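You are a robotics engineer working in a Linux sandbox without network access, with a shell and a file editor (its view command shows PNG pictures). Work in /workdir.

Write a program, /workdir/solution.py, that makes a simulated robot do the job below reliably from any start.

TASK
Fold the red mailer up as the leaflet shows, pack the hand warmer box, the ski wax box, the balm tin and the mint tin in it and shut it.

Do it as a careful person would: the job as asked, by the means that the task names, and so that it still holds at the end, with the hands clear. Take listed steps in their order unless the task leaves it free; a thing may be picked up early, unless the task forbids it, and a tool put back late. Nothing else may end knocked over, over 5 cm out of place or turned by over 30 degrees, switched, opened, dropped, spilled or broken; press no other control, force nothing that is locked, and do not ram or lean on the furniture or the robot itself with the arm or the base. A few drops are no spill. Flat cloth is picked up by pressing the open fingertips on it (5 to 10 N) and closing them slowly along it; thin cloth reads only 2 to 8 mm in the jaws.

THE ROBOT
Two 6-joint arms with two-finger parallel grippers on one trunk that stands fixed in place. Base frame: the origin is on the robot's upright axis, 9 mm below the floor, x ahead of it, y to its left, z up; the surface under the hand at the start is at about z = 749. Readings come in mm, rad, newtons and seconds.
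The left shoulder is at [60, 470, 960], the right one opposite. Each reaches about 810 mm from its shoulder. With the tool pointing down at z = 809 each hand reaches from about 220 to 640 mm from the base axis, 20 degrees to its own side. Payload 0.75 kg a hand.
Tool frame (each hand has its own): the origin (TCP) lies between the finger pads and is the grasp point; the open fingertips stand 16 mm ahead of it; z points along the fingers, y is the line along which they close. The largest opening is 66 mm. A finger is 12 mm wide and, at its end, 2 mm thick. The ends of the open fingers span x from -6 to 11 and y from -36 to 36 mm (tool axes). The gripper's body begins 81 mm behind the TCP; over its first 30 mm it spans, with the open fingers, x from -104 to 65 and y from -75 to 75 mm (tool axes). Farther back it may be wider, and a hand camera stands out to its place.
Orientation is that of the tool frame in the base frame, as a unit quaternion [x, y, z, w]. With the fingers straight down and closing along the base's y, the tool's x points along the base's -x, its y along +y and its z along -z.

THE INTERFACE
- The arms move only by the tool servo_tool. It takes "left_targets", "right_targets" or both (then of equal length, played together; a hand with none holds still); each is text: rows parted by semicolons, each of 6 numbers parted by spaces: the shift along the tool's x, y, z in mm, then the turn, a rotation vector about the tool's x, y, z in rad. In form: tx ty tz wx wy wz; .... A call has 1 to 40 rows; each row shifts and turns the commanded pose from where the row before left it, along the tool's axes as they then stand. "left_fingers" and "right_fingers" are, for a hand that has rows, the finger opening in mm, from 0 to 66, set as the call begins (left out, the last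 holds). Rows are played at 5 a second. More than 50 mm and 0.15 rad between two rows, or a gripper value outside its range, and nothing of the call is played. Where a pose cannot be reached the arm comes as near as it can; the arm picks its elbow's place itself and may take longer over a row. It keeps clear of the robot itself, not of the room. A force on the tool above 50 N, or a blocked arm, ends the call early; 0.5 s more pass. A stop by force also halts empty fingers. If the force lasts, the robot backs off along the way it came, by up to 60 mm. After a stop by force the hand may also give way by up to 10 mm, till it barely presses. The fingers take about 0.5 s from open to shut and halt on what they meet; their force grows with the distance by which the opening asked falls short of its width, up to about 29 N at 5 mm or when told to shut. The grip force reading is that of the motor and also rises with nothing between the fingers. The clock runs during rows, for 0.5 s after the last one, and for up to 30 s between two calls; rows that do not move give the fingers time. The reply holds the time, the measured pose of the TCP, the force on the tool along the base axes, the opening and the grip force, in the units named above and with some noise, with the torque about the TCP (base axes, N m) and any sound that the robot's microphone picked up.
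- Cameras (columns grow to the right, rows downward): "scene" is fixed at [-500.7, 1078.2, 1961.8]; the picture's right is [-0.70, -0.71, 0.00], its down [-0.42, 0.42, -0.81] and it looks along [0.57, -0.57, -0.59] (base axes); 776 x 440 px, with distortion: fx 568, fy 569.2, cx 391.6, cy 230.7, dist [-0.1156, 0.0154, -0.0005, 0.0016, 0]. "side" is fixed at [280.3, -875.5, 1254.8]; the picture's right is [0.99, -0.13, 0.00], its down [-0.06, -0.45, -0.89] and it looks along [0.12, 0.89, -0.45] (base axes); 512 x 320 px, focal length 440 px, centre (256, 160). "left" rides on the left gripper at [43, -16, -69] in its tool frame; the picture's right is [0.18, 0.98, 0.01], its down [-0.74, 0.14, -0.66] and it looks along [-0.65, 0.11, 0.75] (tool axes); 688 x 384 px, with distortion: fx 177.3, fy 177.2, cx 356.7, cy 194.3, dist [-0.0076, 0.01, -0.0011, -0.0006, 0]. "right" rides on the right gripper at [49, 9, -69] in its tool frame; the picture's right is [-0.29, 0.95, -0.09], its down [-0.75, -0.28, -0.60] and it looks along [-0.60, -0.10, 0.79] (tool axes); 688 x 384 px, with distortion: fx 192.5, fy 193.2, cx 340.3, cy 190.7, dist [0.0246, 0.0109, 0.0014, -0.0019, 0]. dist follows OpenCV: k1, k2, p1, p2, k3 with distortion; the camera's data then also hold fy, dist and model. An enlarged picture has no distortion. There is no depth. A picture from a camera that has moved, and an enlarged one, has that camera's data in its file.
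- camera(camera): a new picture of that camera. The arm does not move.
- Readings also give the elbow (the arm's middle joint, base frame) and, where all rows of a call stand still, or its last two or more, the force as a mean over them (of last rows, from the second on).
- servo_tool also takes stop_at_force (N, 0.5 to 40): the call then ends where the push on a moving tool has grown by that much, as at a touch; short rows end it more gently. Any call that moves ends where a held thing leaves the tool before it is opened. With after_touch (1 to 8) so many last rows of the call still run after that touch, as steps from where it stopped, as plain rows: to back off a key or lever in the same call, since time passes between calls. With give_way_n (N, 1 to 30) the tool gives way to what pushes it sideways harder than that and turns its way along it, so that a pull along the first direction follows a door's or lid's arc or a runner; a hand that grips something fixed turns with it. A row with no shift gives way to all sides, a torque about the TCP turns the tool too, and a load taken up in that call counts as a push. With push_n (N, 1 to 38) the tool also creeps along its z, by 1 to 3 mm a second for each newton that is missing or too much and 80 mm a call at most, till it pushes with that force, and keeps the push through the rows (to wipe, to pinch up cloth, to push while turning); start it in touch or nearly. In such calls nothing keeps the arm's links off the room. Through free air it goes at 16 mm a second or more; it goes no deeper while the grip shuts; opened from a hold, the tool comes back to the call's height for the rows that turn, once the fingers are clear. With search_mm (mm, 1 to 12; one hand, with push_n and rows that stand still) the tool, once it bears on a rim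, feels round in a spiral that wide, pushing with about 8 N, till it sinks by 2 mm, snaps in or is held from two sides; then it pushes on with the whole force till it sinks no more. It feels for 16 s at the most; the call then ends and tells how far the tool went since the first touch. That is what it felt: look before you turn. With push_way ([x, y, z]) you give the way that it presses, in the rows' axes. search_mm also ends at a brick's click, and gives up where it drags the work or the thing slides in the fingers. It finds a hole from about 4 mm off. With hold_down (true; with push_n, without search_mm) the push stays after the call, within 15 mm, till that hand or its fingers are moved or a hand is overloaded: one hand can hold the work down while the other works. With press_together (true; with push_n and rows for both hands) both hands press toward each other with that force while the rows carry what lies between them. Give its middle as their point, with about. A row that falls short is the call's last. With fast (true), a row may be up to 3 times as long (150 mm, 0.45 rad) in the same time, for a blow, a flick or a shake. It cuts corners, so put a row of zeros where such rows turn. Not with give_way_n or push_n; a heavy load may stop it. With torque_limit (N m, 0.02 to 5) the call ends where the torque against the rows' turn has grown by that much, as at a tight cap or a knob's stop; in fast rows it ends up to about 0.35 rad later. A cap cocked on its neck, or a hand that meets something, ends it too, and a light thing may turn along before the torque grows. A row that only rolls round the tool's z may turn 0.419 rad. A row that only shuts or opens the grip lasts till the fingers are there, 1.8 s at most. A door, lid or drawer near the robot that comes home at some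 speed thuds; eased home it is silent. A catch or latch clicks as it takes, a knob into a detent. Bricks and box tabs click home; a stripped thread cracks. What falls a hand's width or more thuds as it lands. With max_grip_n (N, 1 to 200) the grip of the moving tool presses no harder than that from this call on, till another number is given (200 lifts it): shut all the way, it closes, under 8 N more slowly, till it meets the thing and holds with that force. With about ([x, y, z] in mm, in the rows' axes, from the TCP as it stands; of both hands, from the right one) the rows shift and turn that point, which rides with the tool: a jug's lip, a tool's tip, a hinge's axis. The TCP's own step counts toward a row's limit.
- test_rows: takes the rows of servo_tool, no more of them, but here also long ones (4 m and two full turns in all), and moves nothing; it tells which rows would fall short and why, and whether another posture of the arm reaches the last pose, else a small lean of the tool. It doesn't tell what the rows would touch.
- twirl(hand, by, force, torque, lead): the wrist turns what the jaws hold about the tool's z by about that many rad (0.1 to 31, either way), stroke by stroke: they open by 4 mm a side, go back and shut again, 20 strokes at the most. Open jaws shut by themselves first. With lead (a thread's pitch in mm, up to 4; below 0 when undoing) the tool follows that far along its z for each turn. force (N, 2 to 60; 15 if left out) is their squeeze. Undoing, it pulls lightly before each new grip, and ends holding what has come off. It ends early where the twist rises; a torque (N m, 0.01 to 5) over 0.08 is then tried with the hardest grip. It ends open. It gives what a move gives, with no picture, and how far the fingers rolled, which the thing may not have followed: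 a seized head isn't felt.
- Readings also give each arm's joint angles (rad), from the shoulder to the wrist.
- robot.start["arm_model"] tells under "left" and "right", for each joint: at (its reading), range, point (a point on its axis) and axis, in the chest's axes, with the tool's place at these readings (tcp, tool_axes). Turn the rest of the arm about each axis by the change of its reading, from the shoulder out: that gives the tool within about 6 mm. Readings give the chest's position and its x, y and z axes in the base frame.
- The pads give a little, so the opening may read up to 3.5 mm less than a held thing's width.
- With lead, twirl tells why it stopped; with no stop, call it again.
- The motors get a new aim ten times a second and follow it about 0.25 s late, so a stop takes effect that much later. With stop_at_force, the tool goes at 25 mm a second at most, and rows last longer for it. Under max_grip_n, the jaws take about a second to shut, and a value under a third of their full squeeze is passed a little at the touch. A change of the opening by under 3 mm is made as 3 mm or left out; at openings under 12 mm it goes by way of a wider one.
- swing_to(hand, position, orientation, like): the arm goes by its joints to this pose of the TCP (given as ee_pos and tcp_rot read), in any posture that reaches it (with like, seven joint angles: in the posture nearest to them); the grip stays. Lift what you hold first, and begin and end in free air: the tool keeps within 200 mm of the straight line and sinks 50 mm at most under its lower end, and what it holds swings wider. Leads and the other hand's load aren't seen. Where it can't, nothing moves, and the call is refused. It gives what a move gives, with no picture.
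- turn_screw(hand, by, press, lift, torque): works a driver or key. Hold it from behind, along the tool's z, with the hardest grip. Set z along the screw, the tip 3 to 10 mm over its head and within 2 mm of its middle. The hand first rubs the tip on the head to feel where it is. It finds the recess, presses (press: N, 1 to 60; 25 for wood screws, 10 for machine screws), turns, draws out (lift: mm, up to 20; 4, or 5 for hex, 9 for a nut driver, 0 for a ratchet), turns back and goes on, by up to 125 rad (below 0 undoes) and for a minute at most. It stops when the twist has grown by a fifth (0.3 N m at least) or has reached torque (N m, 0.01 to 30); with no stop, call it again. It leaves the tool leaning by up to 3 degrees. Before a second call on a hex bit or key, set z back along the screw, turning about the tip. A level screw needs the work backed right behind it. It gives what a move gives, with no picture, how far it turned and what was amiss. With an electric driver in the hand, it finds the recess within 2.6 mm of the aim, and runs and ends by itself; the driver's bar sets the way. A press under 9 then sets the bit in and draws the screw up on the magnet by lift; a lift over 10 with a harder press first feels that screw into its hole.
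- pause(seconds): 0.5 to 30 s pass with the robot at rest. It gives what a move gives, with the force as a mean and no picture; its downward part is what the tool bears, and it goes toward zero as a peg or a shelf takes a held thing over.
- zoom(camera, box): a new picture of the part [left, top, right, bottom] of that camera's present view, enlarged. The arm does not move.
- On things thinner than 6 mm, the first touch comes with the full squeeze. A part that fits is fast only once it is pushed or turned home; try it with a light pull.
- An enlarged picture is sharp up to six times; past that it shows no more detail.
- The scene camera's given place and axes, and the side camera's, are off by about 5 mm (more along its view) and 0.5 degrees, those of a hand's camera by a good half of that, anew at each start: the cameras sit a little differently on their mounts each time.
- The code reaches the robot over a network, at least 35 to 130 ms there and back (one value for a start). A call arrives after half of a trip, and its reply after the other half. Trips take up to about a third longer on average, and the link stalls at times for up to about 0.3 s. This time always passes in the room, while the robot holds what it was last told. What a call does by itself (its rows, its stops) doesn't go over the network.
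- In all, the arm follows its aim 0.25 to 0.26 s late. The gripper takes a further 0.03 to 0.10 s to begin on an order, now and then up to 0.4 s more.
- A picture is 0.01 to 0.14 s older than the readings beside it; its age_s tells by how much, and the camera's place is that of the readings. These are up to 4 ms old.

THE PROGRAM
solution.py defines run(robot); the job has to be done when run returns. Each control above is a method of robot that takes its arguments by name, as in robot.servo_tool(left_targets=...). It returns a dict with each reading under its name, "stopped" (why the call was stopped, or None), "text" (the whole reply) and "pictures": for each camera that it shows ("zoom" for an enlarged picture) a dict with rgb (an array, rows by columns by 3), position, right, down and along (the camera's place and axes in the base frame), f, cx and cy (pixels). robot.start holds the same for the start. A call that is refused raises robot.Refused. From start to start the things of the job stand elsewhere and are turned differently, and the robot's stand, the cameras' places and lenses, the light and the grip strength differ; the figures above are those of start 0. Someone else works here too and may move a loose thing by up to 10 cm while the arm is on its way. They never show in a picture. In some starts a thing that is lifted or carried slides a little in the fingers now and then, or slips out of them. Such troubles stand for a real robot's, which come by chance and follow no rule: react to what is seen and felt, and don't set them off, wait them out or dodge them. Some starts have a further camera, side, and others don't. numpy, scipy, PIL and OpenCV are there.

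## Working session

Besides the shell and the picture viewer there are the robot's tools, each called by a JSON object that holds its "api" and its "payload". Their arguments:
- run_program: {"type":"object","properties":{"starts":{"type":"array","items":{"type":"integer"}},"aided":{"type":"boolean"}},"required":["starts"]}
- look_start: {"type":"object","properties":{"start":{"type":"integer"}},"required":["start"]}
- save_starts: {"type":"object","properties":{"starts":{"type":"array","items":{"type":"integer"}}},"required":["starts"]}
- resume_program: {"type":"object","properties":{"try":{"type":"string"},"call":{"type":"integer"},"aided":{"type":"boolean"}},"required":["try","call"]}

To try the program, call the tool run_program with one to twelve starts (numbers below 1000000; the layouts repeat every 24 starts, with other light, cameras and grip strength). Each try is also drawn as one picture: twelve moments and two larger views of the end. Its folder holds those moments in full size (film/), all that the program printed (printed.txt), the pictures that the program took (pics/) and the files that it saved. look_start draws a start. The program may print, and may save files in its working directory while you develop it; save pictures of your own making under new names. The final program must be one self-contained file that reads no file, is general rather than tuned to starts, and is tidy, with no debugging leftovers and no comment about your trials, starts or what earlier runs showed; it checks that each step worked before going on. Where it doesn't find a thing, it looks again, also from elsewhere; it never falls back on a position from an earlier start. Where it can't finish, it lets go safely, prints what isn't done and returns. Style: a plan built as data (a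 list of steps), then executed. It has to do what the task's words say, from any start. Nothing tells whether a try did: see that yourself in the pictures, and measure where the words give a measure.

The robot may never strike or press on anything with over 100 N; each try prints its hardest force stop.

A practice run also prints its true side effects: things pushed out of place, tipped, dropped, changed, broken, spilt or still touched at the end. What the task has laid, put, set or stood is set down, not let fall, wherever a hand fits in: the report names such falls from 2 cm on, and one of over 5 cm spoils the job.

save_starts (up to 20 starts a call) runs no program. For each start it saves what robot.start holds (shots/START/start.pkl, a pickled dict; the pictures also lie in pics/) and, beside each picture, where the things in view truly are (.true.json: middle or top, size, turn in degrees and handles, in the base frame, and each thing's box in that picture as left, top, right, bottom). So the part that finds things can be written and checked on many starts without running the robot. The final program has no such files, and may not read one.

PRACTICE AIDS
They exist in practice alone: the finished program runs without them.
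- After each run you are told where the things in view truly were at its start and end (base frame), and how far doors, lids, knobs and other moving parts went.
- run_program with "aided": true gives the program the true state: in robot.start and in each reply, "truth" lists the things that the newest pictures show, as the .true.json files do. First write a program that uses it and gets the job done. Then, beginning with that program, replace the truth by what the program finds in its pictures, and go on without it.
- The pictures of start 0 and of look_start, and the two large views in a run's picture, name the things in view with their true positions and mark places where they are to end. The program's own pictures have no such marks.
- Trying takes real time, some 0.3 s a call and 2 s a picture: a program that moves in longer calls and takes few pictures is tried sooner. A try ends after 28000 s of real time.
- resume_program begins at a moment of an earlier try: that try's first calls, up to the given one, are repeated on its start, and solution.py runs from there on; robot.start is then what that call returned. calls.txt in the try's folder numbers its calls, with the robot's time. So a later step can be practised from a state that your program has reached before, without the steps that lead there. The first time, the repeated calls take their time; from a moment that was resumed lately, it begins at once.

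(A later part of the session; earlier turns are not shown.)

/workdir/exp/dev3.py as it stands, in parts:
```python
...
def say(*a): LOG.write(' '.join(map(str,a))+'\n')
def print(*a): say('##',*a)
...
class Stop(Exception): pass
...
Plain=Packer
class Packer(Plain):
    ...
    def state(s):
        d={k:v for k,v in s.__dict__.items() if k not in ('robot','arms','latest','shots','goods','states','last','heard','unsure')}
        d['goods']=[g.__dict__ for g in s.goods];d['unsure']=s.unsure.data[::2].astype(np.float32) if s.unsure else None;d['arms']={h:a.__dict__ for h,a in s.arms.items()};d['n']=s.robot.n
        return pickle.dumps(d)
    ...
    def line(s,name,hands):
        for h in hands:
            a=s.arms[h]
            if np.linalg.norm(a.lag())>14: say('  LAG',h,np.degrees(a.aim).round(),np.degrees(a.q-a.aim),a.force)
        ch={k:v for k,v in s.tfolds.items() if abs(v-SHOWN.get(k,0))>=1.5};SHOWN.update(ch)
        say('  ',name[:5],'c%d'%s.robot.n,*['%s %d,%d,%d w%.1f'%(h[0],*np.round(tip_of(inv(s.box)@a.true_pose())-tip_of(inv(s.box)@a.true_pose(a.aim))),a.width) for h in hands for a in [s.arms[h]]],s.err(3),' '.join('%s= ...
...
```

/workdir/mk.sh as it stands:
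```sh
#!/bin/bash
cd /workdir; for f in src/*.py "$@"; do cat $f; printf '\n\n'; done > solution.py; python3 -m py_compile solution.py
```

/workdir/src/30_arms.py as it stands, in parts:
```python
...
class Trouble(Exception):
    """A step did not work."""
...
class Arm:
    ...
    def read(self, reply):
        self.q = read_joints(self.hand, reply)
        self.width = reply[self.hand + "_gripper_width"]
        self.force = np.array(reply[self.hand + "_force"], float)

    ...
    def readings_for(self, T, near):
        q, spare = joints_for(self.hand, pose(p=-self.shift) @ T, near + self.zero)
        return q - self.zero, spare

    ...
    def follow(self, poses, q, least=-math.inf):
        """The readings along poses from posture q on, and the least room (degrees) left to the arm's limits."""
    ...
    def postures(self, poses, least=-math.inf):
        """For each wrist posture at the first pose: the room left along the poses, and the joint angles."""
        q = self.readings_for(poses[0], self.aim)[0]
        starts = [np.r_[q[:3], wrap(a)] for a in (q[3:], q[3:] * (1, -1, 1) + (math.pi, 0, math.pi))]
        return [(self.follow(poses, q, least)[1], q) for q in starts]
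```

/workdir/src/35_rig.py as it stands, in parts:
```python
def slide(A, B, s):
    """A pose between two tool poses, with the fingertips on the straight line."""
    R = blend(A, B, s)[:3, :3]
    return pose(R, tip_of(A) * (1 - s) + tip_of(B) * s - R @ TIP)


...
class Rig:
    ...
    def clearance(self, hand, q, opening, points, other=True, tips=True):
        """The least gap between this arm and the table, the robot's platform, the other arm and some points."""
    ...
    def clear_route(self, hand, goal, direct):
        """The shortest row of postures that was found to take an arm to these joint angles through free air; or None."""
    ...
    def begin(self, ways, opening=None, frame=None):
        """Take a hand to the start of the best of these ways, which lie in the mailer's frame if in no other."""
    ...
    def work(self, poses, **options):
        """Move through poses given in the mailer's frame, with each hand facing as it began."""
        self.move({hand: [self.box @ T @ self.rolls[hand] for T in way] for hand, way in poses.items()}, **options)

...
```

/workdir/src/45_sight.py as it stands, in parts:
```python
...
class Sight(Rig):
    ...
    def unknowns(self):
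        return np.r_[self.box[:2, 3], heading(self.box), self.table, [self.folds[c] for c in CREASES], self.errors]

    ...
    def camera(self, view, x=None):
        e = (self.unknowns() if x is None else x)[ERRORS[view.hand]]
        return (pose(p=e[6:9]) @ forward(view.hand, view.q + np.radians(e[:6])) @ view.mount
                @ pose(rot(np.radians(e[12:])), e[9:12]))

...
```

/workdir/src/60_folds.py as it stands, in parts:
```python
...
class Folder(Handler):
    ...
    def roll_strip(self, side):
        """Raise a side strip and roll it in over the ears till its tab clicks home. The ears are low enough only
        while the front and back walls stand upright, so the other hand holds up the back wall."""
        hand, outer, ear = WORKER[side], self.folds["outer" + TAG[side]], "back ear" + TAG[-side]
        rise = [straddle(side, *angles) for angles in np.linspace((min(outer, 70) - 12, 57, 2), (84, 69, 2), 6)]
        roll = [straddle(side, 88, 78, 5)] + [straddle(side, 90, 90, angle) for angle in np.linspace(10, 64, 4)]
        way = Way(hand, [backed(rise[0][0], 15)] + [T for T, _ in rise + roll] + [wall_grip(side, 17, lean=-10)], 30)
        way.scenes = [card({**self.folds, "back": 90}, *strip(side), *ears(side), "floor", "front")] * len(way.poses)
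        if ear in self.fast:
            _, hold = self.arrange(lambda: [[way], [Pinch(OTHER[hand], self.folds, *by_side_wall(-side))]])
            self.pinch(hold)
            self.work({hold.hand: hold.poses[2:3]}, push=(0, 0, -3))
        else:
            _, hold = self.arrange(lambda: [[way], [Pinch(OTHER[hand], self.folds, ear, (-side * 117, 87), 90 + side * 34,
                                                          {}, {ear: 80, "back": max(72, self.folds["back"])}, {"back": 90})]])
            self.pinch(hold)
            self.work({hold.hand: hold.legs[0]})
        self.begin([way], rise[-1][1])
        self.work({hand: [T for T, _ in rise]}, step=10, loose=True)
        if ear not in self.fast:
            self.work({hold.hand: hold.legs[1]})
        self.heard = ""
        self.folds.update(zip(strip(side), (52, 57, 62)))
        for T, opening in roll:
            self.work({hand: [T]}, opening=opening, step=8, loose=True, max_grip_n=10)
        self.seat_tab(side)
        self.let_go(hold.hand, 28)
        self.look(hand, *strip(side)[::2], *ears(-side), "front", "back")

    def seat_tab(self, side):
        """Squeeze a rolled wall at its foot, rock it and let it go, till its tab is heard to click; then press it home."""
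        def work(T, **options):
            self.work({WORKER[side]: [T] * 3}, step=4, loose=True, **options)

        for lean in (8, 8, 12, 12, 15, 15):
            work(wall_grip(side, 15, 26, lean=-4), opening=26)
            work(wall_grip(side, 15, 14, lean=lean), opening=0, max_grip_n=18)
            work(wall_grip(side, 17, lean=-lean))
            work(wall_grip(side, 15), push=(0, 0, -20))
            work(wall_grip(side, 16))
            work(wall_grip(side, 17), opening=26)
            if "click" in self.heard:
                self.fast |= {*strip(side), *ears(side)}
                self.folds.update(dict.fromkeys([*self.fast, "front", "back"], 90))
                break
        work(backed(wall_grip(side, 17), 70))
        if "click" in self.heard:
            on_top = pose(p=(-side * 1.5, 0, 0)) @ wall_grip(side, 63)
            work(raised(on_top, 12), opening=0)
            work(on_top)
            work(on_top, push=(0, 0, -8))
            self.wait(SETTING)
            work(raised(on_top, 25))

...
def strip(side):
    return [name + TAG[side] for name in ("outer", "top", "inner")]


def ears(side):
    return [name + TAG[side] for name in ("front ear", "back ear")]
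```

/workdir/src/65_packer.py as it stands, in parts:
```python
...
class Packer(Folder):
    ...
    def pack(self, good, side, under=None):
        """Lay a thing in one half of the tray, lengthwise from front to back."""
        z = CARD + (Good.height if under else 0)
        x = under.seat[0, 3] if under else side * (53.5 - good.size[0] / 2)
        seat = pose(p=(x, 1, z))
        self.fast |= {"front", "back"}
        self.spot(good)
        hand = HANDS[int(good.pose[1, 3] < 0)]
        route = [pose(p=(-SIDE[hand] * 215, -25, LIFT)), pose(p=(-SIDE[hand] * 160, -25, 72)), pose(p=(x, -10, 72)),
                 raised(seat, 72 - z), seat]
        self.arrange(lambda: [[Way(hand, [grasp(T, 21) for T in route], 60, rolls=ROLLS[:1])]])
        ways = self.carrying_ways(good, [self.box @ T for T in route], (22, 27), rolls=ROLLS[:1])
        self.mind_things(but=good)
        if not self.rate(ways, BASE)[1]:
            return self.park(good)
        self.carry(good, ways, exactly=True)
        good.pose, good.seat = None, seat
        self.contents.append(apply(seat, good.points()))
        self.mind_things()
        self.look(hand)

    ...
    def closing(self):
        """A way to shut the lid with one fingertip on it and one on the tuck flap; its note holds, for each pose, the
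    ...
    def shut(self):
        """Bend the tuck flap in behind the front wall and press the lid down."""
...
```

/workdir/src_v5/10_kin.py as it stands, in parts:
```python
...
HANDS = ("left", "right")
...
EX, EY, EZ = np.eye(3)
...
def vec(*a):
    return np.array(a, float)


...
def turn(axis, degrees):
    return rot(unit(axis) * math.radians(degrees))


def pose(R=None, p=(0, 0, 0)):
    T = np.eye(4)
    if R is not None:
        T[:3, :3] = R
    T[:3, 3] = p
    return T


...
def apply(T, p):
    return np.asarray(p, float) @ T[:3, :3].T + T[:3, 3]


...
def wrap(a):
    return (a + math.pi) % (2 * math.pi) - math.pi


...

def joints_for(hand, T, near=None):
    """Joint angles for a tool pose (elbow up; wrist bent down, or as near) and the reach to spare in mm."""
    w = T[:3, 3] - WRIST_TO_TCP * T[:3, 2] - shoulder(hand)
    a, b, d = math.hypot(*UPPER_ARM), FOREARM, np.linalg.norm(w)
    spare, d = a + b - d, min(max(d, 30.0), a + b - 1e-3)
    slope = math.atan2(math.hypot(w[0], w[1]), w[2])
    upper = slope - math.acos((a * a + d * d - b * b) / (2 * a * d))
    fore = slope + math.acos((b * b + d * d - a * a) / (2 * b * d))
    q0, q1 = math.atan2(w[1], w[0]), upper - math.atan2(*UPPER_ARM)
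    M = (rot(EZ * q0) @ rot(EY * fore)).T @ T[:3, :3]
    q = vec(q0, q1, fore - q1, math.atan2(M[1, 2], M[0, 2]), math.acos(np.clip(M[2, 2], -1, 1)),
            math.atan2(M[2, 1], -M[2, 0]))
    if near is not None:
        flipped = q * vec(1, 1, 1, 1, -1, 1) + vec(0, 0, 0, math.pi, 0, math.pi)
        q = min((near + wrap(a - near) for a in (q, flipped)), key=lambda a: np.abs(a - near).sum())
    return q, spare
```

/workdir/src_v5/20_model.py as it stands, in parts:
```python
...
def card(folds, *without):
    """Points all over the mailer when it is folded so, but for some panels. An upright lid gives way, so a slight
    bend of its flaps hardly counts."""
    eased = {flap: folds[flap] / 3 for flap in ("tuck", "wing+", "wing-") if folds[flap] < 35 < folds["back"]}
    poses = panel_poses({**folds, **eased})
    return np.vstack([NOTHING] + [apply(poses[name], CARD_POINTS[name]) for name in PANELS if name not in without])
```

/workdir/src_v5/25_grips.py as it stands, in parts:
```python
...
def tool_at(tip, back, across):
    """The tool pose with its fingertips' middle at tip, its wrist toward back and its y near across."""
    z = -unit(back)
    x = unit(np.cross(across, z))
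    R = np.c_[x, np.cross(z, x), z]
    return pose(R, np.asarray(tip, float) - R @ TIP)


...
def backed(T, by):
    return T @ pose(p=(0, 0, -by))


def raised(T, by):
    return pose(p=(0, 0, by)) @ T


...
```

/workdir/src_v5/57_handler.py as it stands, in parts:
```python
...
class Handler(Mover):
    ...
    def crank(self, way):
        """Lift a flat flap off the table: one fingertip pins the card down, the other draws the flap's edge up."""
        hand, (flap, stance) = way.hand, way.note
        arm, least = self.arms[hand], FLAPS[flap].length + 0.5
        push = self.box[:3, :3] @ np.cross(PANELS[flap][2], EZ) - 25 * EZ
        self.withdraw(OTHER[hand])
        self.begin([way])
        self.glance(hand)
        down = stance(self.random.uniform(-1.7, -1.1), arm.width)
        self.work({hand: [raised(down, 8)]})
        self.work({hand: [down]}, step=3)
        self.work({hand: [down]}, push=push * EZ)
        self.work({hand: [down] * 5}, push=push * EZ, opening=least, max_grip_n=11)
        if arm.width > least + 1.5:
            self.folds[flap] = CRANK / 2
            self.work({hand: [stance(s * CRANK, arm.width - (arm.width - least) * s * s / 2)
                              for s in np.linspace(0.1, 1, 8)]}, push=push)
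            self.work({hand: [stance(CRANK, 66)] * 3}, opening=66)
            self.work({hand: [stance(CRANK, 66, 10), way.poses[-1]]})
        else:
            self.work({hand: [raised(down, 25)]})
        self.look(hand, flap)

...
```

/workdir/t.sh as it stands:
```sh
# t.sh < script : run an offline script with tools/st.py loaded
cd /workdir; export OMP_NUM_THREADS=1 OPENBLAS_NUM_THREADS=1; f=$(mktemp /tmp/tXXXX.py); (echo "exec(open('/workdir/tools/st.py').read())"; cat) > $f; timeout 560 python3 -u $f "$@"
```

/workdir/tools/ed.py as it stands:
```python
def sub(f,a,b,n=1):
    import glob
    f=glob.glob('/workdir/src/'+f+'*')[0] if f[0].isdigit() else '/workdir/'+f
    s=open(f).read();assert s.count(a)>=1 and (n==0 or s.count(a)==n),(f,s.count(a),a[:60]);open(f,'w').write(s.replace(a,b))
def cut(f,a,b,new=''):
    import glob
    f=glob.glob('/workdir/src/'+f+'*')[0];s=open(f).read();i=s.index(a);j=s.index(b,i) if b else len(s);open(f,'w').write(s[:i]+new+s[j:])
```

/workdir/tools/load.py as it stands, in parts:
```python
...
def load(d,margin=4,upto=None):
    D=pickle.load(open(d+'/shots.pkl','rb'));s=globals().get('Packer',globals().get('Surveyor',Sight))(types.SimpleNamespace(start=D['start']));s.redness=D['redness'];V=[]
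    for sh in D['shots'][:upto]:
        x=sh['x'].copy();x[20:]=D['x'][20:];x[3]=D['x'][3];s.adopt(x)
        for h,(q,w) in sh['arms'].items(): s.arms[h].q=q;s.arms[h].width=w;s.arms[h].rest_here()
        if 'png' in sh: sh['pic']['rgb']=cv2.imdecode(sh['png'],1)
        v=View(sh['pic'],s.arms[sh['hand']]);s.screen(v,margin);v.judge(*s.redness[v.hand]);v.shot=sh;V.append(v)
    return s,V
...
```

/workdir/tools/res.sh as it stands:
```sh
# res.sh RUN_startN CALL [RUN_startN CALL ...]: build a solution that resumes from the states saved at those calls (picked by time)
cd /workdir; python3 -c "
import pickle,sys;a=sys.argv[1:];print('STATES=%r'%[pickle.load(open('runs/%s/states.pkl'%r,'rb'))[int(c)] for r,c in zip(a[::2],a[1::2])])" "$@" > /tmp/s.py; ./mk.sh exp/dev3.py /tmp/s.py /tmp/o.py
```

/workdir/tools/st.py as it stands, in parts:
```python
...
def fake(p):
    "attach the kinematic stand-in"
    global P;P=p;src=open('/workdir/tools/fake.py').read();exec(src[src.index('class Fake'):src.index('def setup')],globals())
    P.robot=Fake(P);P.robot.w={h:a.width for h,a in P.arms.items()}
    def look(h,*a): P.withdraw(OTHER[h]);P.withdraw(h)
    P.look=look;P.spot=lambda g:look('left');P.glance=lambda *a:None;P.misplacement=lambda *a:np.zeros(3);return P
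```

```bash
cd /workdir && cat > /tmp/o.py <<'E'
STOP_AFTER=1
def pinch(s,way,opening=26,first=True):
    if first: return Plain.pinch(s,way,opening,first)
    def show(): a=s.arms['left'];s.line('p',HANDS);say('     ',np.degrees(a.aim),np.degrees(a.q-a.aim),a.force,s.last['left_ft_torque'],s.last['right_force'])
    s.begin([way],opening);show();say(s.latest['left'].mount[:3,3],s.errors[:15])
    for k in range(1,8):
        s.work({'left':[slide(way.poses[0],way.poses[1],k/7)]});show()
    ims=[s.robot.zoom(camera='scene',box=[170,150,380,290])['pictures']['zoom']['rgb'],s.robot.camera(camera='left')['pictures']['left']['rgb']]
    cv2.imwrite('m.png',np.hstack([cv2.resize(np.asarray(i),(700,440)) for i in ims])[...,::-1]);raise Stop()
Packer.pinch=pinch
E
tools/res.sh 072_start10 803
```

```text
(no output)
```

{"api": "resume_program", "payload": {"try": "072_start10", "call": 802, "aided": true}}

```text
start 10: the program ran to its end; ended at 1425 s after 21 calls; force stops 0; side effects: post box right dust is still touched; picture: runs/077_start10/film.png
truly, at the start (base frame, mm): red mailer middle [364.0, -8.0, 745.0], turned -80.0 degrees; hand warmer box middle [419.0, 312.0, 752.0], turned -8.0 degrees; red mailer inside top [368.0, -7.0, 746.0], turned -80.0 degrees; ski wax box middle [263.0, -281.0, 752.0], turned -171.0 degrees; balm tin middle [536.0, -197.0, 752.0], turned 129.0 degrees; mint tin middle [465.0, 210.0, 752.0], turned 79.0 degrees; red mailer right inner wall middle [397.0, -191.0, 745.0], turned to -0.0 degrees (shut 90.0, open 0.0); red mailer right wall top middle [392.0, -160.0, 745.0], turned to -0.0 degrees (shut 90.0, open 0.0); red mailer left inner wall middle [330.0, 175.0, 745.0], turned to -0.0 degrees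 (shut 90.0, open 0.0); red mailer left back ear middle [421.0, 117.0, 745.0], turned to 0.0 degrees (shut 90.0, open 0.0); red mailer right outer wall middle [386.0, -128.0, 745.0], turned to -0.0 degrees (shut 90.0, open 0.0); red mailer left wall top middle [336.0, 145.0, 745.0], turned to -0.0 degrees (shut 90.0, open 0.0); red mailer left lid wing middle [502.0, 122.0, 745.0], turned to 0.0 degrees (shut 90.0, open 0.0); red mailer right front ear middle [306.0, -133.0, 745.0], turned to -0.0 degrees (shut 90.0, open 0.0); red mailer left outer wall middle [341.0, 113.0, 745.0], turned to -0.0 degrees (shut 90.0, open 0.0); red mailer right back ear middle [462.0, -104.0, 745.0], turned to 0.0 degrees (shut 90.0, open 0.0)
truly, at the end (base frame, mm): red mailer middle [309.0, 28.0, 745.0], turned -88.0 degrees; hand warmer box middle [309.0, 57.0, 755.0], turned 0.0 degrees; red mailer inside top [313.0, 28.0, 746.0], turned -88.0 degrees; ski wax box middle [314.0, -3.0, 755.0], turned -178.0 degrees; balm tin middle [309.0, 55.0, 773.0], turned 11.0 degrees; mint tin middle [310.0, -6.0, 773.0], turned 2.0 degrees; red mailer right lid wing middle [365.0, -74.0, 853.0], turned to 0.3 degrees (shut 90.0, open 0.0); red mailer tuck flap middle [365.0, 29.0, 928.0], turned to -0.0 degrees (shut 90.0, open 0.0); red mailer left lid wing middle [356.0, 132.0, 853.0], turned to 9.1 degrees (shut 90.0, open 0.0); red mailer right wall top middle [311.0, -63.0, 803.0], turned to 92.0 degrees (shut 90.0, open 0.0); red mailer right back ear middle [341.0, -61.0, 773.0], turned to 89.4 degrees (shut 90.0, open 0.0); red mailer lid middle [362.0, 29.0, 853.0], turned to -1.2 degrees (shut 90.0, open 0.0); red mailer right outer wall middle [312.0, -66.0, 774.0], turned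 to 89.5 degrees (shut 90.0, open 0.0); red mailer right inner wall middle [311.0, -59.0, 774.0], turned to 87.3 degrees (shut 90.0, open 0.0); red mailer right front ear middle [282.0, -63.0, 773.0], turned to 89.4 degrees (shut 90.0, open 0.0); red mailer left wall top middle [306.0, 118.0, 803.0], turned to 93.3 degrees (shut 90.0, open 0.0)
truly, parts that move: red mailer right inner wall turns from 90 (shut) to 0 (open) degrees: -0 at the start, -0 to 87.3 on the way, 87.3 at the end; red mailer right wall top turns from 90 (shut) to 0 (open) degrees: -0 at the start, -0 to 92 on the way, 92 at the end; red mailer left inner wall turns from 90 (shut) to 0 (open) degrees: -0 at the start, -0 to 85.9 on the way, 85.9 at the end; red mailer left back ear turns from 90 (shut) to 0 (open) degrees: 0 at the start, 0 to 89.4 on the way, 89.4 at the end; red mailer right outer wall turns from 90 (shut) to 0 (open) degrees: -0 at the start, -0 to 89.5 on the way, 89.5 at the end; red mailer left wall top turns from 90 (shut) to 0 (open) degrees: -0 at the start, -0 to 93.3 on the way, 93.3 at the end; red mailer left lid wing turns from 90 (shut) to 0 (open) degrees: 0 at the start, 0 to 9.1 on the way, 9.1 at the end; red mailer right front ear turns from 90 (shut) to 0 (open) degrees: -0 at the start, -0 to 89.4 on the way, 89.4 at the end
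```

```bash
cd /workdir && grep -v moved runs/077_start10/log.txt | sed 's/  */ /g' | cut -c1-170
```

```text
 glance v0
 pinch c811 r -2,0,1 w26.0 F=89 B=89 o+=90 t+=92 i+=87 fe+=89 be+=89 o-=90 t-=93 i-=86 fe-=89 be-=89 w-=9
 pinch c812 r -2,1,1 w1.8 
 SWING c813 left [-2.8 5.6 16.9] [-27. 17.4 94.4 20.4 14. -92.8] [ 0.3 -2.2 0.7 0.1 0.2 0.2] [-6.1 4.1 -0.2]
 p c815 l 0,-1,1 w25.7 r -2,1,1 w1.8 
 [-24. 12.9 121.1 82.9 -59.5 -47.9] [ 0. -0.2 0.1 0.2 -0.1 0.4] [ 4.7 -2.6 -3. ] [0.1, -0.03, 0.05] [-4.4, -2.5, 4.3]
[ 51.7 -14.9 -69.6] [-2.2 0.1 -0. 5.4 -3.8 -3.8 -0.2 -2.1 -0.5 1. -0.7 1.5 -0.1 -0. -0.1]
 pinch c816 l -1,1,0 w25.7 
 p c816 l -1,1,0 w25.7 r -2,1,1 w1.8 
 [-24.7 13.5 120.7 82.3 -51.4 -47.7] [ 0.1 0. 0. -0. -0. 0. ] [-3.6 2.7 1.3] [-0.08, 0.01, -0.14] [-4.8, -3.4, 4.9]
 pinch c817 l -1,1,-1 w25.7 
 p c817 l -1,1,-1 w25.7 r -2,2,1 w1.8 
 [-25.4 14.1 120.3 81.7 -50.9 -47.4] [ 0.2 0.1 0. -0.2 -0.1 0.2] [-4.7 3.7 1.8] [-0.14, 0.02, -0.15] [-4.3, -3.3, 3.9]
 pinch c818 l -1,1,0 w25.7 
 p c818 l -1,1,0 w25.7 r -2,2,1 w1.8 
 [-26.1 14.6 119.9 81.1 -50.4 -47.2] [ 0.2 -0. 0.1 -0. -0.1 0.2] [-4.4 3.9 1.9] [-0.11, 0.06, -0.2] [-2.9, -3.2, 3.4]
 pinch c819 l 0,2,1 w25.7 
 p c819 l 0,2,1 w25.7 r -2,2,1 w1.8 
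 [-26.7 15.2 119.4 80.5 -49.9 -47. ] [ 0.2 0.1 -0.3 0. -0.1 -0.2] [-4.2 3.3 -0.4] [-0.14, 0.03, -0.15] [-4.7, -3.6, 2.6]
 pinch c820 l 0,1,0 w25.7 
 p c820 l 0,1,0 w25.7 r -2,2,1 w1.8 
 [-27.4 15.8 119. 79.9 -49.5 -46.8] [ 0. 0.1 -0.2 0. -0. -0.3] [-4.4 3.9 1.4] [-0.08, 0.03, -0.17] [-3.9, -3.6, 4.1]
 pinch c821 l 0,0,0 w25.7 
 p c821 l 0,0,0 w25.7 r -2,2,1 w1.8 
 [-28. 16.4 118.5 79.3 -49.1 -46.6] [-0. 0.1 -0.1 -0. 0.1 -0.2] [-5.2 3.6 2. ] [-0.06, 0.02, -0.21] [-5.0, -3.4, 2.9]
 pinch c822 l 0,0,0 w25.7 
 p c822 l 0,0,0 w25.7 r -2,2,1 w1.8 
 [-28.7 17. 118. 78.8 -48.6 -46.5] [-0. 0. 0.1 -0.3 0. 0. ] [-4.6 2.5 1.9] [-0.08, 0.04, -0.19] [-4.3, -2.5, 3.7]
## stop
```

View /workdir/runs/077_start10/m.png

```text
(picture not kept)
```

```bash
cd /workdir && python3 - <<'E'
exec(open('tools/ed.py').read())
sub('30','''        q = self.readings_for(poses[0], self.aim)[0]
        starts = [np.r_[q[:3], wrap(a)] for a in (q[3:], q[3:] * (1, -1, 1) + (math.pi, 0, math.pi))]
''','''        q = self.readings_for(poses[0], self.aim)[0] + self.zero
        starts = [wrap(a - self.zero) for a in (q, flipped(q))]
''')
sub('10','''        flipped = q * vec(1, 1, 1, 1, -1, 1) + vec(0, 0, 0, math.pi, 0, math.pi)
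        q = min((near + wrap(a - near) for a in (q, flipped)),''','''        q = min((near + wrap(a - near) for a in (q, flipped(q))),''')
sub('10','''def joints_for(''','''def flipped(q):
    """The other posture of the wrist for the same pose."""
    return q * vec(1, 1, 1, 1, -1, 1) + vec(0, 0, 0, math.pi, 0, math.pi)


def joints_for(''')
sub('57','''            self.work({hand: [stance(s * CRANK, arm.width - (arm.width - least) * s * s / 2)
                              for s in np.linspace(0.1, 1, 8)]}, push=push)
''','''            tipping = [stance(s * CRANK, arm.width - (arm.width - least) * s * s / 2) for s in np.linspace(0.1, 1, 8)]
            self.work({hand: tipping}, push=push)
            self.work({hand: tipping[-1:]})
''')
sub('60','''                self.fast |= {*strip(side), *ears(side)}
                self.folds.update(dict.fromkeys([*self.fast, "front", "back"], 90))
''','''                self.fast |= {*strip(side), *ears(side), "front", "back"}
                self.folds.update(dict.fromkeys(self.fast, 89.5))
''')
sub('65','''        self.fast |= {"front", "back"}
''','')
sub('60',''', *ears(-side), "front", "back")''',''', *ears(-side))''')
E
for s in 0 3 4 5 6 7 8 9 10 11; do grep "^# roll_strip\|^# crease" runs/072_start$s/log.txt | sed -n 2,3p | grep -o " [FB]=[0-9/]*" | tr -d '\n'; echo -n " |"; done; echo
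./t.sh <<'E'
for run,c in (('071_start16',962),('071_start1',None),('072_start8',856)):
  D=sorted(pickle.load(open('/workdir/runs/%s/states.pkl'%run,'rb')))
  P=fake(state(run,c or D[-2]))
  def f():
    arm=P.arms['left'];print(P.unknowns()[:3],np.degrees(arm.aim).round());cl=P.closing();R=P.arms['right'];q0=R.q.copy()
    path=R.follow(P.box@cl.poses@P.rolls['right'],R.q)[0]
    for a in (0,15,30,45):
      back=turn(EZ,a)@turn(EY,29)@-EX
      T=tool_at((-90,0,61),back,EZ);way=Way('left',[raised(backed(T,30),10),raised(T,5),T],0);o=[]
      for i,r in enumerate(ROLLS):
        for room,q in arm.postures(P.box@way.dense@r):
          if room<5: continue
          qe=arm.follow(P.box@way.dense@r,q)[0][-1];g=[]
          for qr,(lid,op) in zip(path[1:],cl.note):
            R.q=qr;g.append((P.clearance('left',qe,0,apply(P.box,card({**P.folds,'lid':lid})),False,False),P.clearance('left',qe,0,P.things)))
          R.q=q0;o.append('r%d room %d d %d gaps %s %d'%(i,room,np.degrees(np.abs(q-arm.aim).sum()),np.min(g,0).round(),len(P.clear_route('left',q,True) or [])))
      print(a,' | '.join(o))
    raise Trouble('x')
  P.hold_down=f
  try: P.shut();print('ok')
  except Trouble as e: pass
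E
```

```text
 F=89 B=90 | F=93/88 B=90 | F=97/88 B=89 | F=90 B=90 | F=90 B=91 | F=90 B=90 | F=101/88 B=89 | F=90 B=91 | F=89 B=90 | F=91 B=90 |
[ 465.4  -55.9 -102.2] [ -62.   41.  109.  117.   61. -153.]
0 r0 room 13 d 280 gaps [-1. -5.] 3 | r0 room 13 d 403 gaps [-1. -5.] 0 | r1 room 12 d 224 gaps [-1. -6.] 0 | r1 room 12 d 462 gaps [-1. -6.] 0
15 r0 room 20 d 287 gaps [-1.  6.] 3 | r0 room 20 d 384 gaps [-1.  6.] 3 | r1 room 19 d 205 gaps [ -1. -11.] 3 | r1 room 19 d 467 gaps [ -1. -11.] 3
30 r0 room 24 d 317 gaps [-1.  7.] 3 | r0 room 24 d 391 gaps [-1.  7.] 3 | r1 room 24 d 210 gaps [-1. -5.] 3 | r1 room 24 d 496 gaps [-1. -5.] 3
45 r0 room 23 d 371 gaps [-1. 24.] 3 | r0 room 26 d 428 gaps [-1. 24.] 3 | r1 room 26 d 247 gaps [-1. 22.] 3 | r1 room 25 d 550 gaps [-1. 22.] 3
[ 448.4  -38.7 -110.3] [ -57.   39.  118.  135.   64. -163.]
0 r0 room 11 d 325 gaps [-1. 40.] 3 | r0 room 11 d 452 gaps [-1. 40.] 3 | r1 room 9 d 274 gaps [-1. 40.] 3 | r1 room 9 d 508 gaps [-1. 40.] 3
15 r0 room 19 d 311 gaps [-1. 40.] 3 | r0 room 19 d 425 gaps [-1. 40.] 3 | r1 room 18 d 246 gaps [-1. 40.] 3 | r1 room 18 d 492 gaps [-1. 40.] 3
30 r0 room 24 d 329 gaps [-1. 40.] 3 | r0 room 24 d 416 gaps [-1. 40.] 3 | r1 room 24 d 236 gaps [-1. 40.] 3 | r1 room 24 d 509 gaps [-1. 40.] 3
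45 r0 room 28 d 370 gaps [-1. 40.] 3 | r0 room 28 d 438 gaps [-1. 40.] 3 | r1 room 27 d 256 gaps [-1. 40.] 3 | r1 room 27 d 549 gaps [-1. 40.] 3
[ 461.6  -75.6 -110.5] [ -61.   45.  107.  137.   62. -163.]
0 
15 r0 room 12 d 295 gaps [-1. 34.] 3 | r0 room 12 d 406 gaps [-1. 34.] 3 | r1 room 11 d 227 gaps [-1. 17.] 3 | r1 room 11 d 476 gaps [-1. 17.] 3
30 r0 room 19 d 312 gaps [-1. 40.] 3 | r0 room 19 d 393 gaps [-1. 40.] 3 | r1 room 18 d 214 gaps [-1. 23.] 3 | r1 room 18 d 492 gaps [-1. 23.] 3
45 r0 room 22 d 358 gaps [-1. 40.] 5 | r0 room 22 d 416 gaps [-1. 40.] 3 | r1 room 22 d 235 gaps [-1. 38.] 3 | r1 room 22 d 536 gaps [-1. 38.] 3
```

```bash
cd /workdir; wc -l src/*; cat src/10_kin* src/20_model* src/25_grips*
```

```text
   125 src/10_kin.py
   118 src/20_model.py
    74 src/25_grips.py
   109 src/30_arms.py
   248 src/35_rig.py
   118 src/40_views.py
   281 src/45_sight.py
   237 src/50_survey.py
    78 src/55_mover.py
   211 src/57_handler.py
   185 src/60_folds.py
   168 src/65_packer.py
    51 src/70_plan.py
  2003 total
import collections
import contextlib
import copy
import functools
import itertools
import math
import re

import cv2
import numpy as np
from scipy.spatial import ConvexHull, cKDTree
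from scipy.spatial.distance import cdist
from scipy.spatial.transform import Rotation

HANDS = ("left", "right")
SIDE = {"left": 1.0, "right": -1.0}
OTHER = {"left": "right", "right": "left"}
EX, EY, EZ = np.eye(3)
NOTHING = np.zeros((0, 3))


# ---------------------------------------------------------------- poses

def vec(*a):
    return np.array(a, float)


def unit(v):
    v = np.asarray(v, float)
    return v / np.linalg.norm(v)


def rot(w):
    """Rotation matrix of a rotation vector."""
    return cv2.Rodrigues(np.asarray(w, float))[0]


def rotvec(R):
    return Rotation.from_matrix(R).as_rotvec()


def turn(axis, degrees):
    return rot(unit(axis) * math.radians(degrees))


def pose(R=None, p=(0, 0, 0)):
    T = np.eye(4)
    if R is not None:
        T[:3, :3] = R
    T[:3, 3] = p
    return T


def inv(T):
    return pose(T[:3, :3].T, -T[:3, :3].T @ T[:3, 3])


def apply(T, p):
    return np.asarray(p, float) @ T[:3, :3].T + T[:3, 3]


def blend(A, B, s):
    return pose(A[:3, :3] @ rot(s * rotvec(A[:3, :3].T @ B[:3, :3])), A[:3, 3] + s * (B[:3, 3] - A[:3, 3]))


def heading(T):
    return math.degrees(math.atan2(T[1, 0], T[0, 0]))


def wrap(a):
    return (a + math.pi) % (2 * math.pi) - math.pi


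# ---------------------------------------------------------------- arm kinematics
# Joint angles here are those of the right arm; the left arm reads three of them with the other sign.

UPPER_ARM, FOREARM, WRIST_TO_TCP = (59.55, 300.0), 300.0, 199.8
JOINT_LOW = vec(-3.05, -1.81, 0.035, -3.05, -1.83, -3.05)
JOINT_HIGH = vec(3.05, 1.22, 3.10, 3.05, 2.19, 3.05)


def shoulder(hand):
    return vec(60, 470 * SIDE[hand], 960)


def read_joints(hand, reply):
    q = np.array(reply[hand + "_joint angles"], float)[[0, 1, 3, 4, 5, 6]]
    s = -SIDE[hand]
    return q * vec(s, 1, 1, s, 1, s)


def links(hand, q):
    """The frames of the six joints and, last, of the tool."""
    offsets = ((0, 0, 0), (0, 0, 0), (UPPER_ARM[0], 0, UPPER_ARM[1]), (0, 0, 200), (0, 0, FOREARM - 200), (0, 0, 0))
    T, out = pose(p=shoulder(hand)), []
    for axis, angle, offset in zip((EZ, EY, EY, EZ, EY, EZ), q, offsets):
        T = T @ pose(rot(axis * angle), offset)
        out.append(T)
    return out + [T @ pose(p=(0, 0, WRIST_TO_TCP))]


def forward(hand, q):
    return links(hand, q)[-1]


def flipped(q):
    """The other posture of the wrist for the same pose."""
    return q * vec(1, 1, 1, 1, -1, 1) + vec(0, 0, 0, math.pi, 0, math.pi)


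def joints_for(hand, T, near=None):
    """Joint angles for a tool pose (elbow up; wrist bent down, or as near) and the reach to spare in mm."""
    w = T[:3, 3] - WRIST_TO_TCP * T[:3, 2] - shoulder(hand)
    a, b, d = math.hypot(*UPPER_ARM), FOREARM, np.linalg.norm(w)
    spare, d = a + b - d, min(max(d, 30.0), a + b - 1e-3)
    slope = math.atan2(math.hypot(w[0], w[1]), w[2])
    upper = slope - math.acos((a * a + d * d - b * b) / (2 * a * d))
    fore = slope + math.acos((b * b + d * d - a * a) / (2 * b * d))
    q0, q1 = math.atan2(w[1], w[0]), upper - math.atan2(*UPPER_ARM)
    M = (rot(EZ * q0) @ rot(EY * fore)).T @ T[:3, :3]
    q = vec(q0, q1, fore - q1, math.atan2(M[1, 2], M[0, 2]), math.acos(np.clip(M[2, 2], -1, 1)),
            math.atan2(M[2, 1], -M[2, 0]))
    if near is not None:
        q = min((near + wrap(a - near) for a in (q, flipped(q))), key=lambda a: np.abs(a - near).sum())
    return q, spare
# ---------------------------------------------------------------- the mailer and the hands as shapes
# Mailer frame: origin on the table under the middle of the floor panel, x along the floor, y toward the lid.

CARD, WALL = 2.8, 9.6                # thickness of the card and of a finished side wall


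def mailer_panels():
    """name -> (parent, point on the crease, crease axis, outline on the flat blank)."""
    def both(half):
        return half + [(-x, y) for x, y in reversed(half)]

    ear = [(90, 54.3), (132.5, 54.3), (136.5, 58.5), (136.5, 91), (112, 105), (90, 106.5)]
    wing = [(82, 111.5), (90, 112.5), (98, 116.5), (106, 122), (116, 132), (125, 145), (130.7, 153), (130.7, 185),
            (82, 201.5)]
    panels = {
        "floor": (None, (0, 0), EX, both([(93.3, -51.5), (93.3, 51.5)])),
        "front": ("floor", (0, -51.5), -EX, both([(90, -108.7), (90, -51.5)])),
        "back": ("floor", (0, 51.5), EX, both([(90, 51.5), (90, 109.4)])),
        "lid": ("back", (0, 109.4), EX, both([(82, 109.4), (82, 208.5)])),
        "tuck": ("lid", (0, 208.5), EX, both([(77.3, 208.5), (77.3, 237), (75.5, 246), (70.5, 253), (63, 258),
                                              (54.5, 259.7)])),
    }
    for tag, s in (("+", 1), ("-", -1)):
        for name, parent, x, outline in (
                ("outer", "floor", 93.3, [(93.3, -52.6), (151.3, -52.6), (151.3, 52.6), (93.3, 52.6)]),
                ("top", "outer" + tag, 151.3, [(151.3, -48.5), (158.1, -48.3), (158.1, 48.3), (151.3, 48.5)]),
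                ("inner", "top" + tag, 158.1, [(158.1, -48.3), (213.2, -45.6), (213.2, 45.6), (158.1, 48.3)]),
                ("front ear", "front", 90, [(x, -y) for x, y in reversed(ear)]),
                ("back ear", "back", 90, ear),
                ("wing", "lid", 82, wing)):
            panels[name + tag] = (parent, (s * x, 0), -s * EY, [(s * u, v) for u, v in outline[::s]])
    return {name: (parent, vec(*at, CARD / 2), axis, np.array(outline, float))
            for name, (parent, at, axis, outline) in panels.items()}


PANELS = mailer_panels()
CREASES = [name for name in PANELS if name != "floor"]


def panel_poses(folds):
    """For crease angles in degrees: what carries each panel from the flat blank to its place."""
    poses = {"floor": np.eye(4)}
    for name in CREASES:
        parent, at, axis, _ = PANELS[name]
        R = rot(axis * math.radians(folds.get(name, 0.0)))
        poses[name] = poses[parent] @ pose(R, at - R @ at)
    return poses


def inside_by(outline, points):
    """How far 2-D points lie inside a convex anticlockwise outline (below 0: outside)."""
    along = np.roll(outline, -1, 0) - outline
    inward = np.c_[-along[:, 1], along[:, 0]] / np.linalg.norm(along, axis=1)[:, None]
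    return (points @ inward.T - (outline * inward).sum(1)).min(-1)


TIP = vec(2.5, 0, 15.5)


def block(xs, ys, zs):
    return np.stack(np.meshgrid(xs, ys, zs, indexing="ij"), -1).reshape(-1, 3).astype(float)


def finger_hull(s):
    sections = ((0, -5.6, 5.6, 0, 1.8), (44, -21.5, 16, 4.4, 24.5), (60, -27.5, 22, 6, 27.5), (70, -31, 26, 7, 27.7),
                (91, -22.5, 17.5, 7.3, 27.7))
    return np.array([TIP + (x, s * y, -up) for up, x0, x1, y0, y1 in sections for x in (x0, x1) for y in (y0, y1)])


# The convex pieces of a shut gripper in the tool frame, each with the way that it moves as the jaws open.
HAND = [(ConvexHull(corners), way) for corners, way in (
    (finger_hull(1), 0.5), (finger_hull(-1), -0.5),
    (np.vstack([block((-19, 19), (-75, 75), (-75.5,)), block((-24, 24), (-75, 75), (-102,))]), 0),
    (block((-37, 19), (-22, 22), (-90, -175)), 0), (block((-30, 30), (-30, 30), (-175, -225)), 0),
    (np.vstack([block((19,), (-25, 25), (-84, -102)), block((48, 78), (-34, 34), (-70, -98))]), 0),
    (np.array([(x, y, z) for x, z in ((-116, -122), (-104, -100), (-37, -122), (-37, -138), (-75, -141))
               for y in (-23, 23)], float), 0))]


def hand_hulls(opening):
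    return [hull.points + EY * way * opening for hull, way in HAND]


HAND_CORNERS = np.vstack(hand_hulls(66))


def hand_gap(T, opening, points):
    """How far each point lies outside a gripper at pose T."""
    points = apply(inv(T), points)
    return np.min([((points - EY * way * opening) @ hull.equations[:, :3].T + hull.equations[:, 3]).max(1)
                   for hull, way in HAND], 0)


def spread(outline, step):
    """Points along the rim of a panel and, more thinly, over its face."""
    rim = [a + (b - a) * s for a, b in zip(outline, np.roll(outline, -1, 0))
           for s in np.arange(0, 1, 1 / math.ceil(np.linalg.norm(b - a) / step))]
    low, high = outline.min(0), outline.max(0)
    face = np.mgrid[low[0]:high[0]:2 * step, low[1]:high[1]:2 * step].reshape(2, -1).T
    points = np.vstack([rim, face[inside_by(outline, face) > 2]])
    return np.c_[points, np.full(len(points), CARD / 2)]


CARD_POINTS = {name: spread(panel[3], 5.0) for name, panel in PANELS.items()}
HAND_EDGES = [np.vstack([np.linspace(a, b, 2 + int(np.linalg.norm(a - b) / 25))
                         for a, b in hull.points[hull.simplices[:, :2]]] + [hull.points]) for hull, _ in HAND]


def hand_points(opening):
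    return np.vstack([points + EY * way * opening for points, (_, way) in zip(HAND_EDGES, HAND)])


def card(folds, *without):
    """Points all over the mailer when it is folded so, but for some panels. An upright lid gives way, so a slight
    bend of its flaps hardly counts."""
    eased = {flap: folds[flap] / 3 for flap in ("tuck", "wing+", "wing-") if folds[flap] < 35 < folds["back"]}
    poses = panel_poses({**folds, **eased})
    return np.vstack([NOTHING] + [apply(poses[name], CARD_POINTS[name]) for name in PANELS if name not in without])
# ---------------------------------------------------------------- ways to put the fingers on the card
# All in the mailer's frame. A side is 1 (its panels end in "+") or -1.

TAG = {1: "+", -1: "-"}
WORKER = {1: "right", -1: "left"}    # the hand on each side when the front wall faces the robot


def tool_at(tip, back, across):
    """The tool pose with its fingertips' middle at tip, its wrist toward back and its y near across."""
    z = -unit(back)
    x = unit(np.cross(across, z))
    R = np.c_[x, np.cross(z, x), z]
    return pose(R, np.asarray(tip, float) - R @ TIP)


def tip_of(T):
    return apply(T, TIP)


def backed(T, by):
    return T @ pose(p=(0, 0, -by))


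def raised(T, by):
    return pose(p=(0, 0, by)) @ T


def outside_point(folds, panel, at, off=0.0):
    return apply(panel_poses(folds)[panel], (*at, -off))


def stages(folds, key):
    """Crease angles from these on to those of a key, in small steps."""
    n = max(1, math.ceil(max(abs(angle - folds[crease]) for crease, angle in key.items()) / 9))
    return [{**folds, **{c: folds[c] + (angle - folds[c]) * (i + 1) / n for c, angle in key.items()}} for i in range(n)]


def pinch_pose(folds, panel, at, toward, thick=CARD):
    """Fingers on both faces of a panel at a point of the flat blank, the wrist toward an angle in its plane."""
    return panel_poses(folds)[panel] @ tool_at((*at, thick / 2), turn(EZ, toward) @ EX, EZ)


def crank_pose(flap, at, lean, angle, opening, height=0.0):
    """One fingertip on the card at a point behind a flap's crease, the other toward its edge and raised by an angle.
    The hand leans along the crease, and so stands on the fingertips' corners."""
    axis = PANELS[flap][2]
    inward, R = np.cross(axis, EZ), turn(axis, angle)
    pivot = vec(*at, CARD + height + 2 * max(0.0, math.sin(math.radians(angle))))
    R = R @ turn(inward, lean)
    return tool_at(pivot + R @ (5.6 * np.sign(lean) * axis - inward * opening / 2), R @ EZ, R @ inward)


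def scoop_pose(side, x, z, slope):
    """Fingers above and below a side strip, the wrist outward and up by slope, and leaning away from the lid."""
    R = turn(-side * EY, slope)
    return tool_at((side * x, -24, z), R @ EX * side - 0.35 * EY, R @ EZ)


def straddle(side, outer, top, inner):
    """One fingertip behind the inner wall and one behind the outer wall of a side strip: the pose and the opening."""
    folds = {"outer" + TAG[side]: outer, "top" + TAG[side]: top, "inner" + TAG[side]: inner}
    touch = outside_point(folds, "inner" + TAG[side], (side * 188, -8))
    R = turn(side * EY, min(56, 180 - outer - (top + inner) / 2))
    across, normal = R @ EX * side, panel_poses(folds)["outer" + TAG[side]][:3, 2]
    opening = (outside_point(folds, "outer" + TAG[side], (side * 120, 0)) - touch) @ normal / (across @ normal + 1e-9)
    opening = opening if 0 < opening < 55 and outer >= 80 else 55
    skew = np.interp(outer + top + inner, (200, 260), (0, 0.45))
    return tool_at(touch + across * opening / 2, R @ EZ - skew * EY, across), opening


def wall_grip(side, height=42.0, opening=9.0, lean=0.0):
    """Fingers down both faces of a rolled side wall, the outer one on it."""
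    R = turn(side * EY, lean)
    return tool_at(vec(side * 94.7, -5, height) - R @ EX * side * opening / 2, R @ EZ - 0.47 * EY, R @ EX * side)
```

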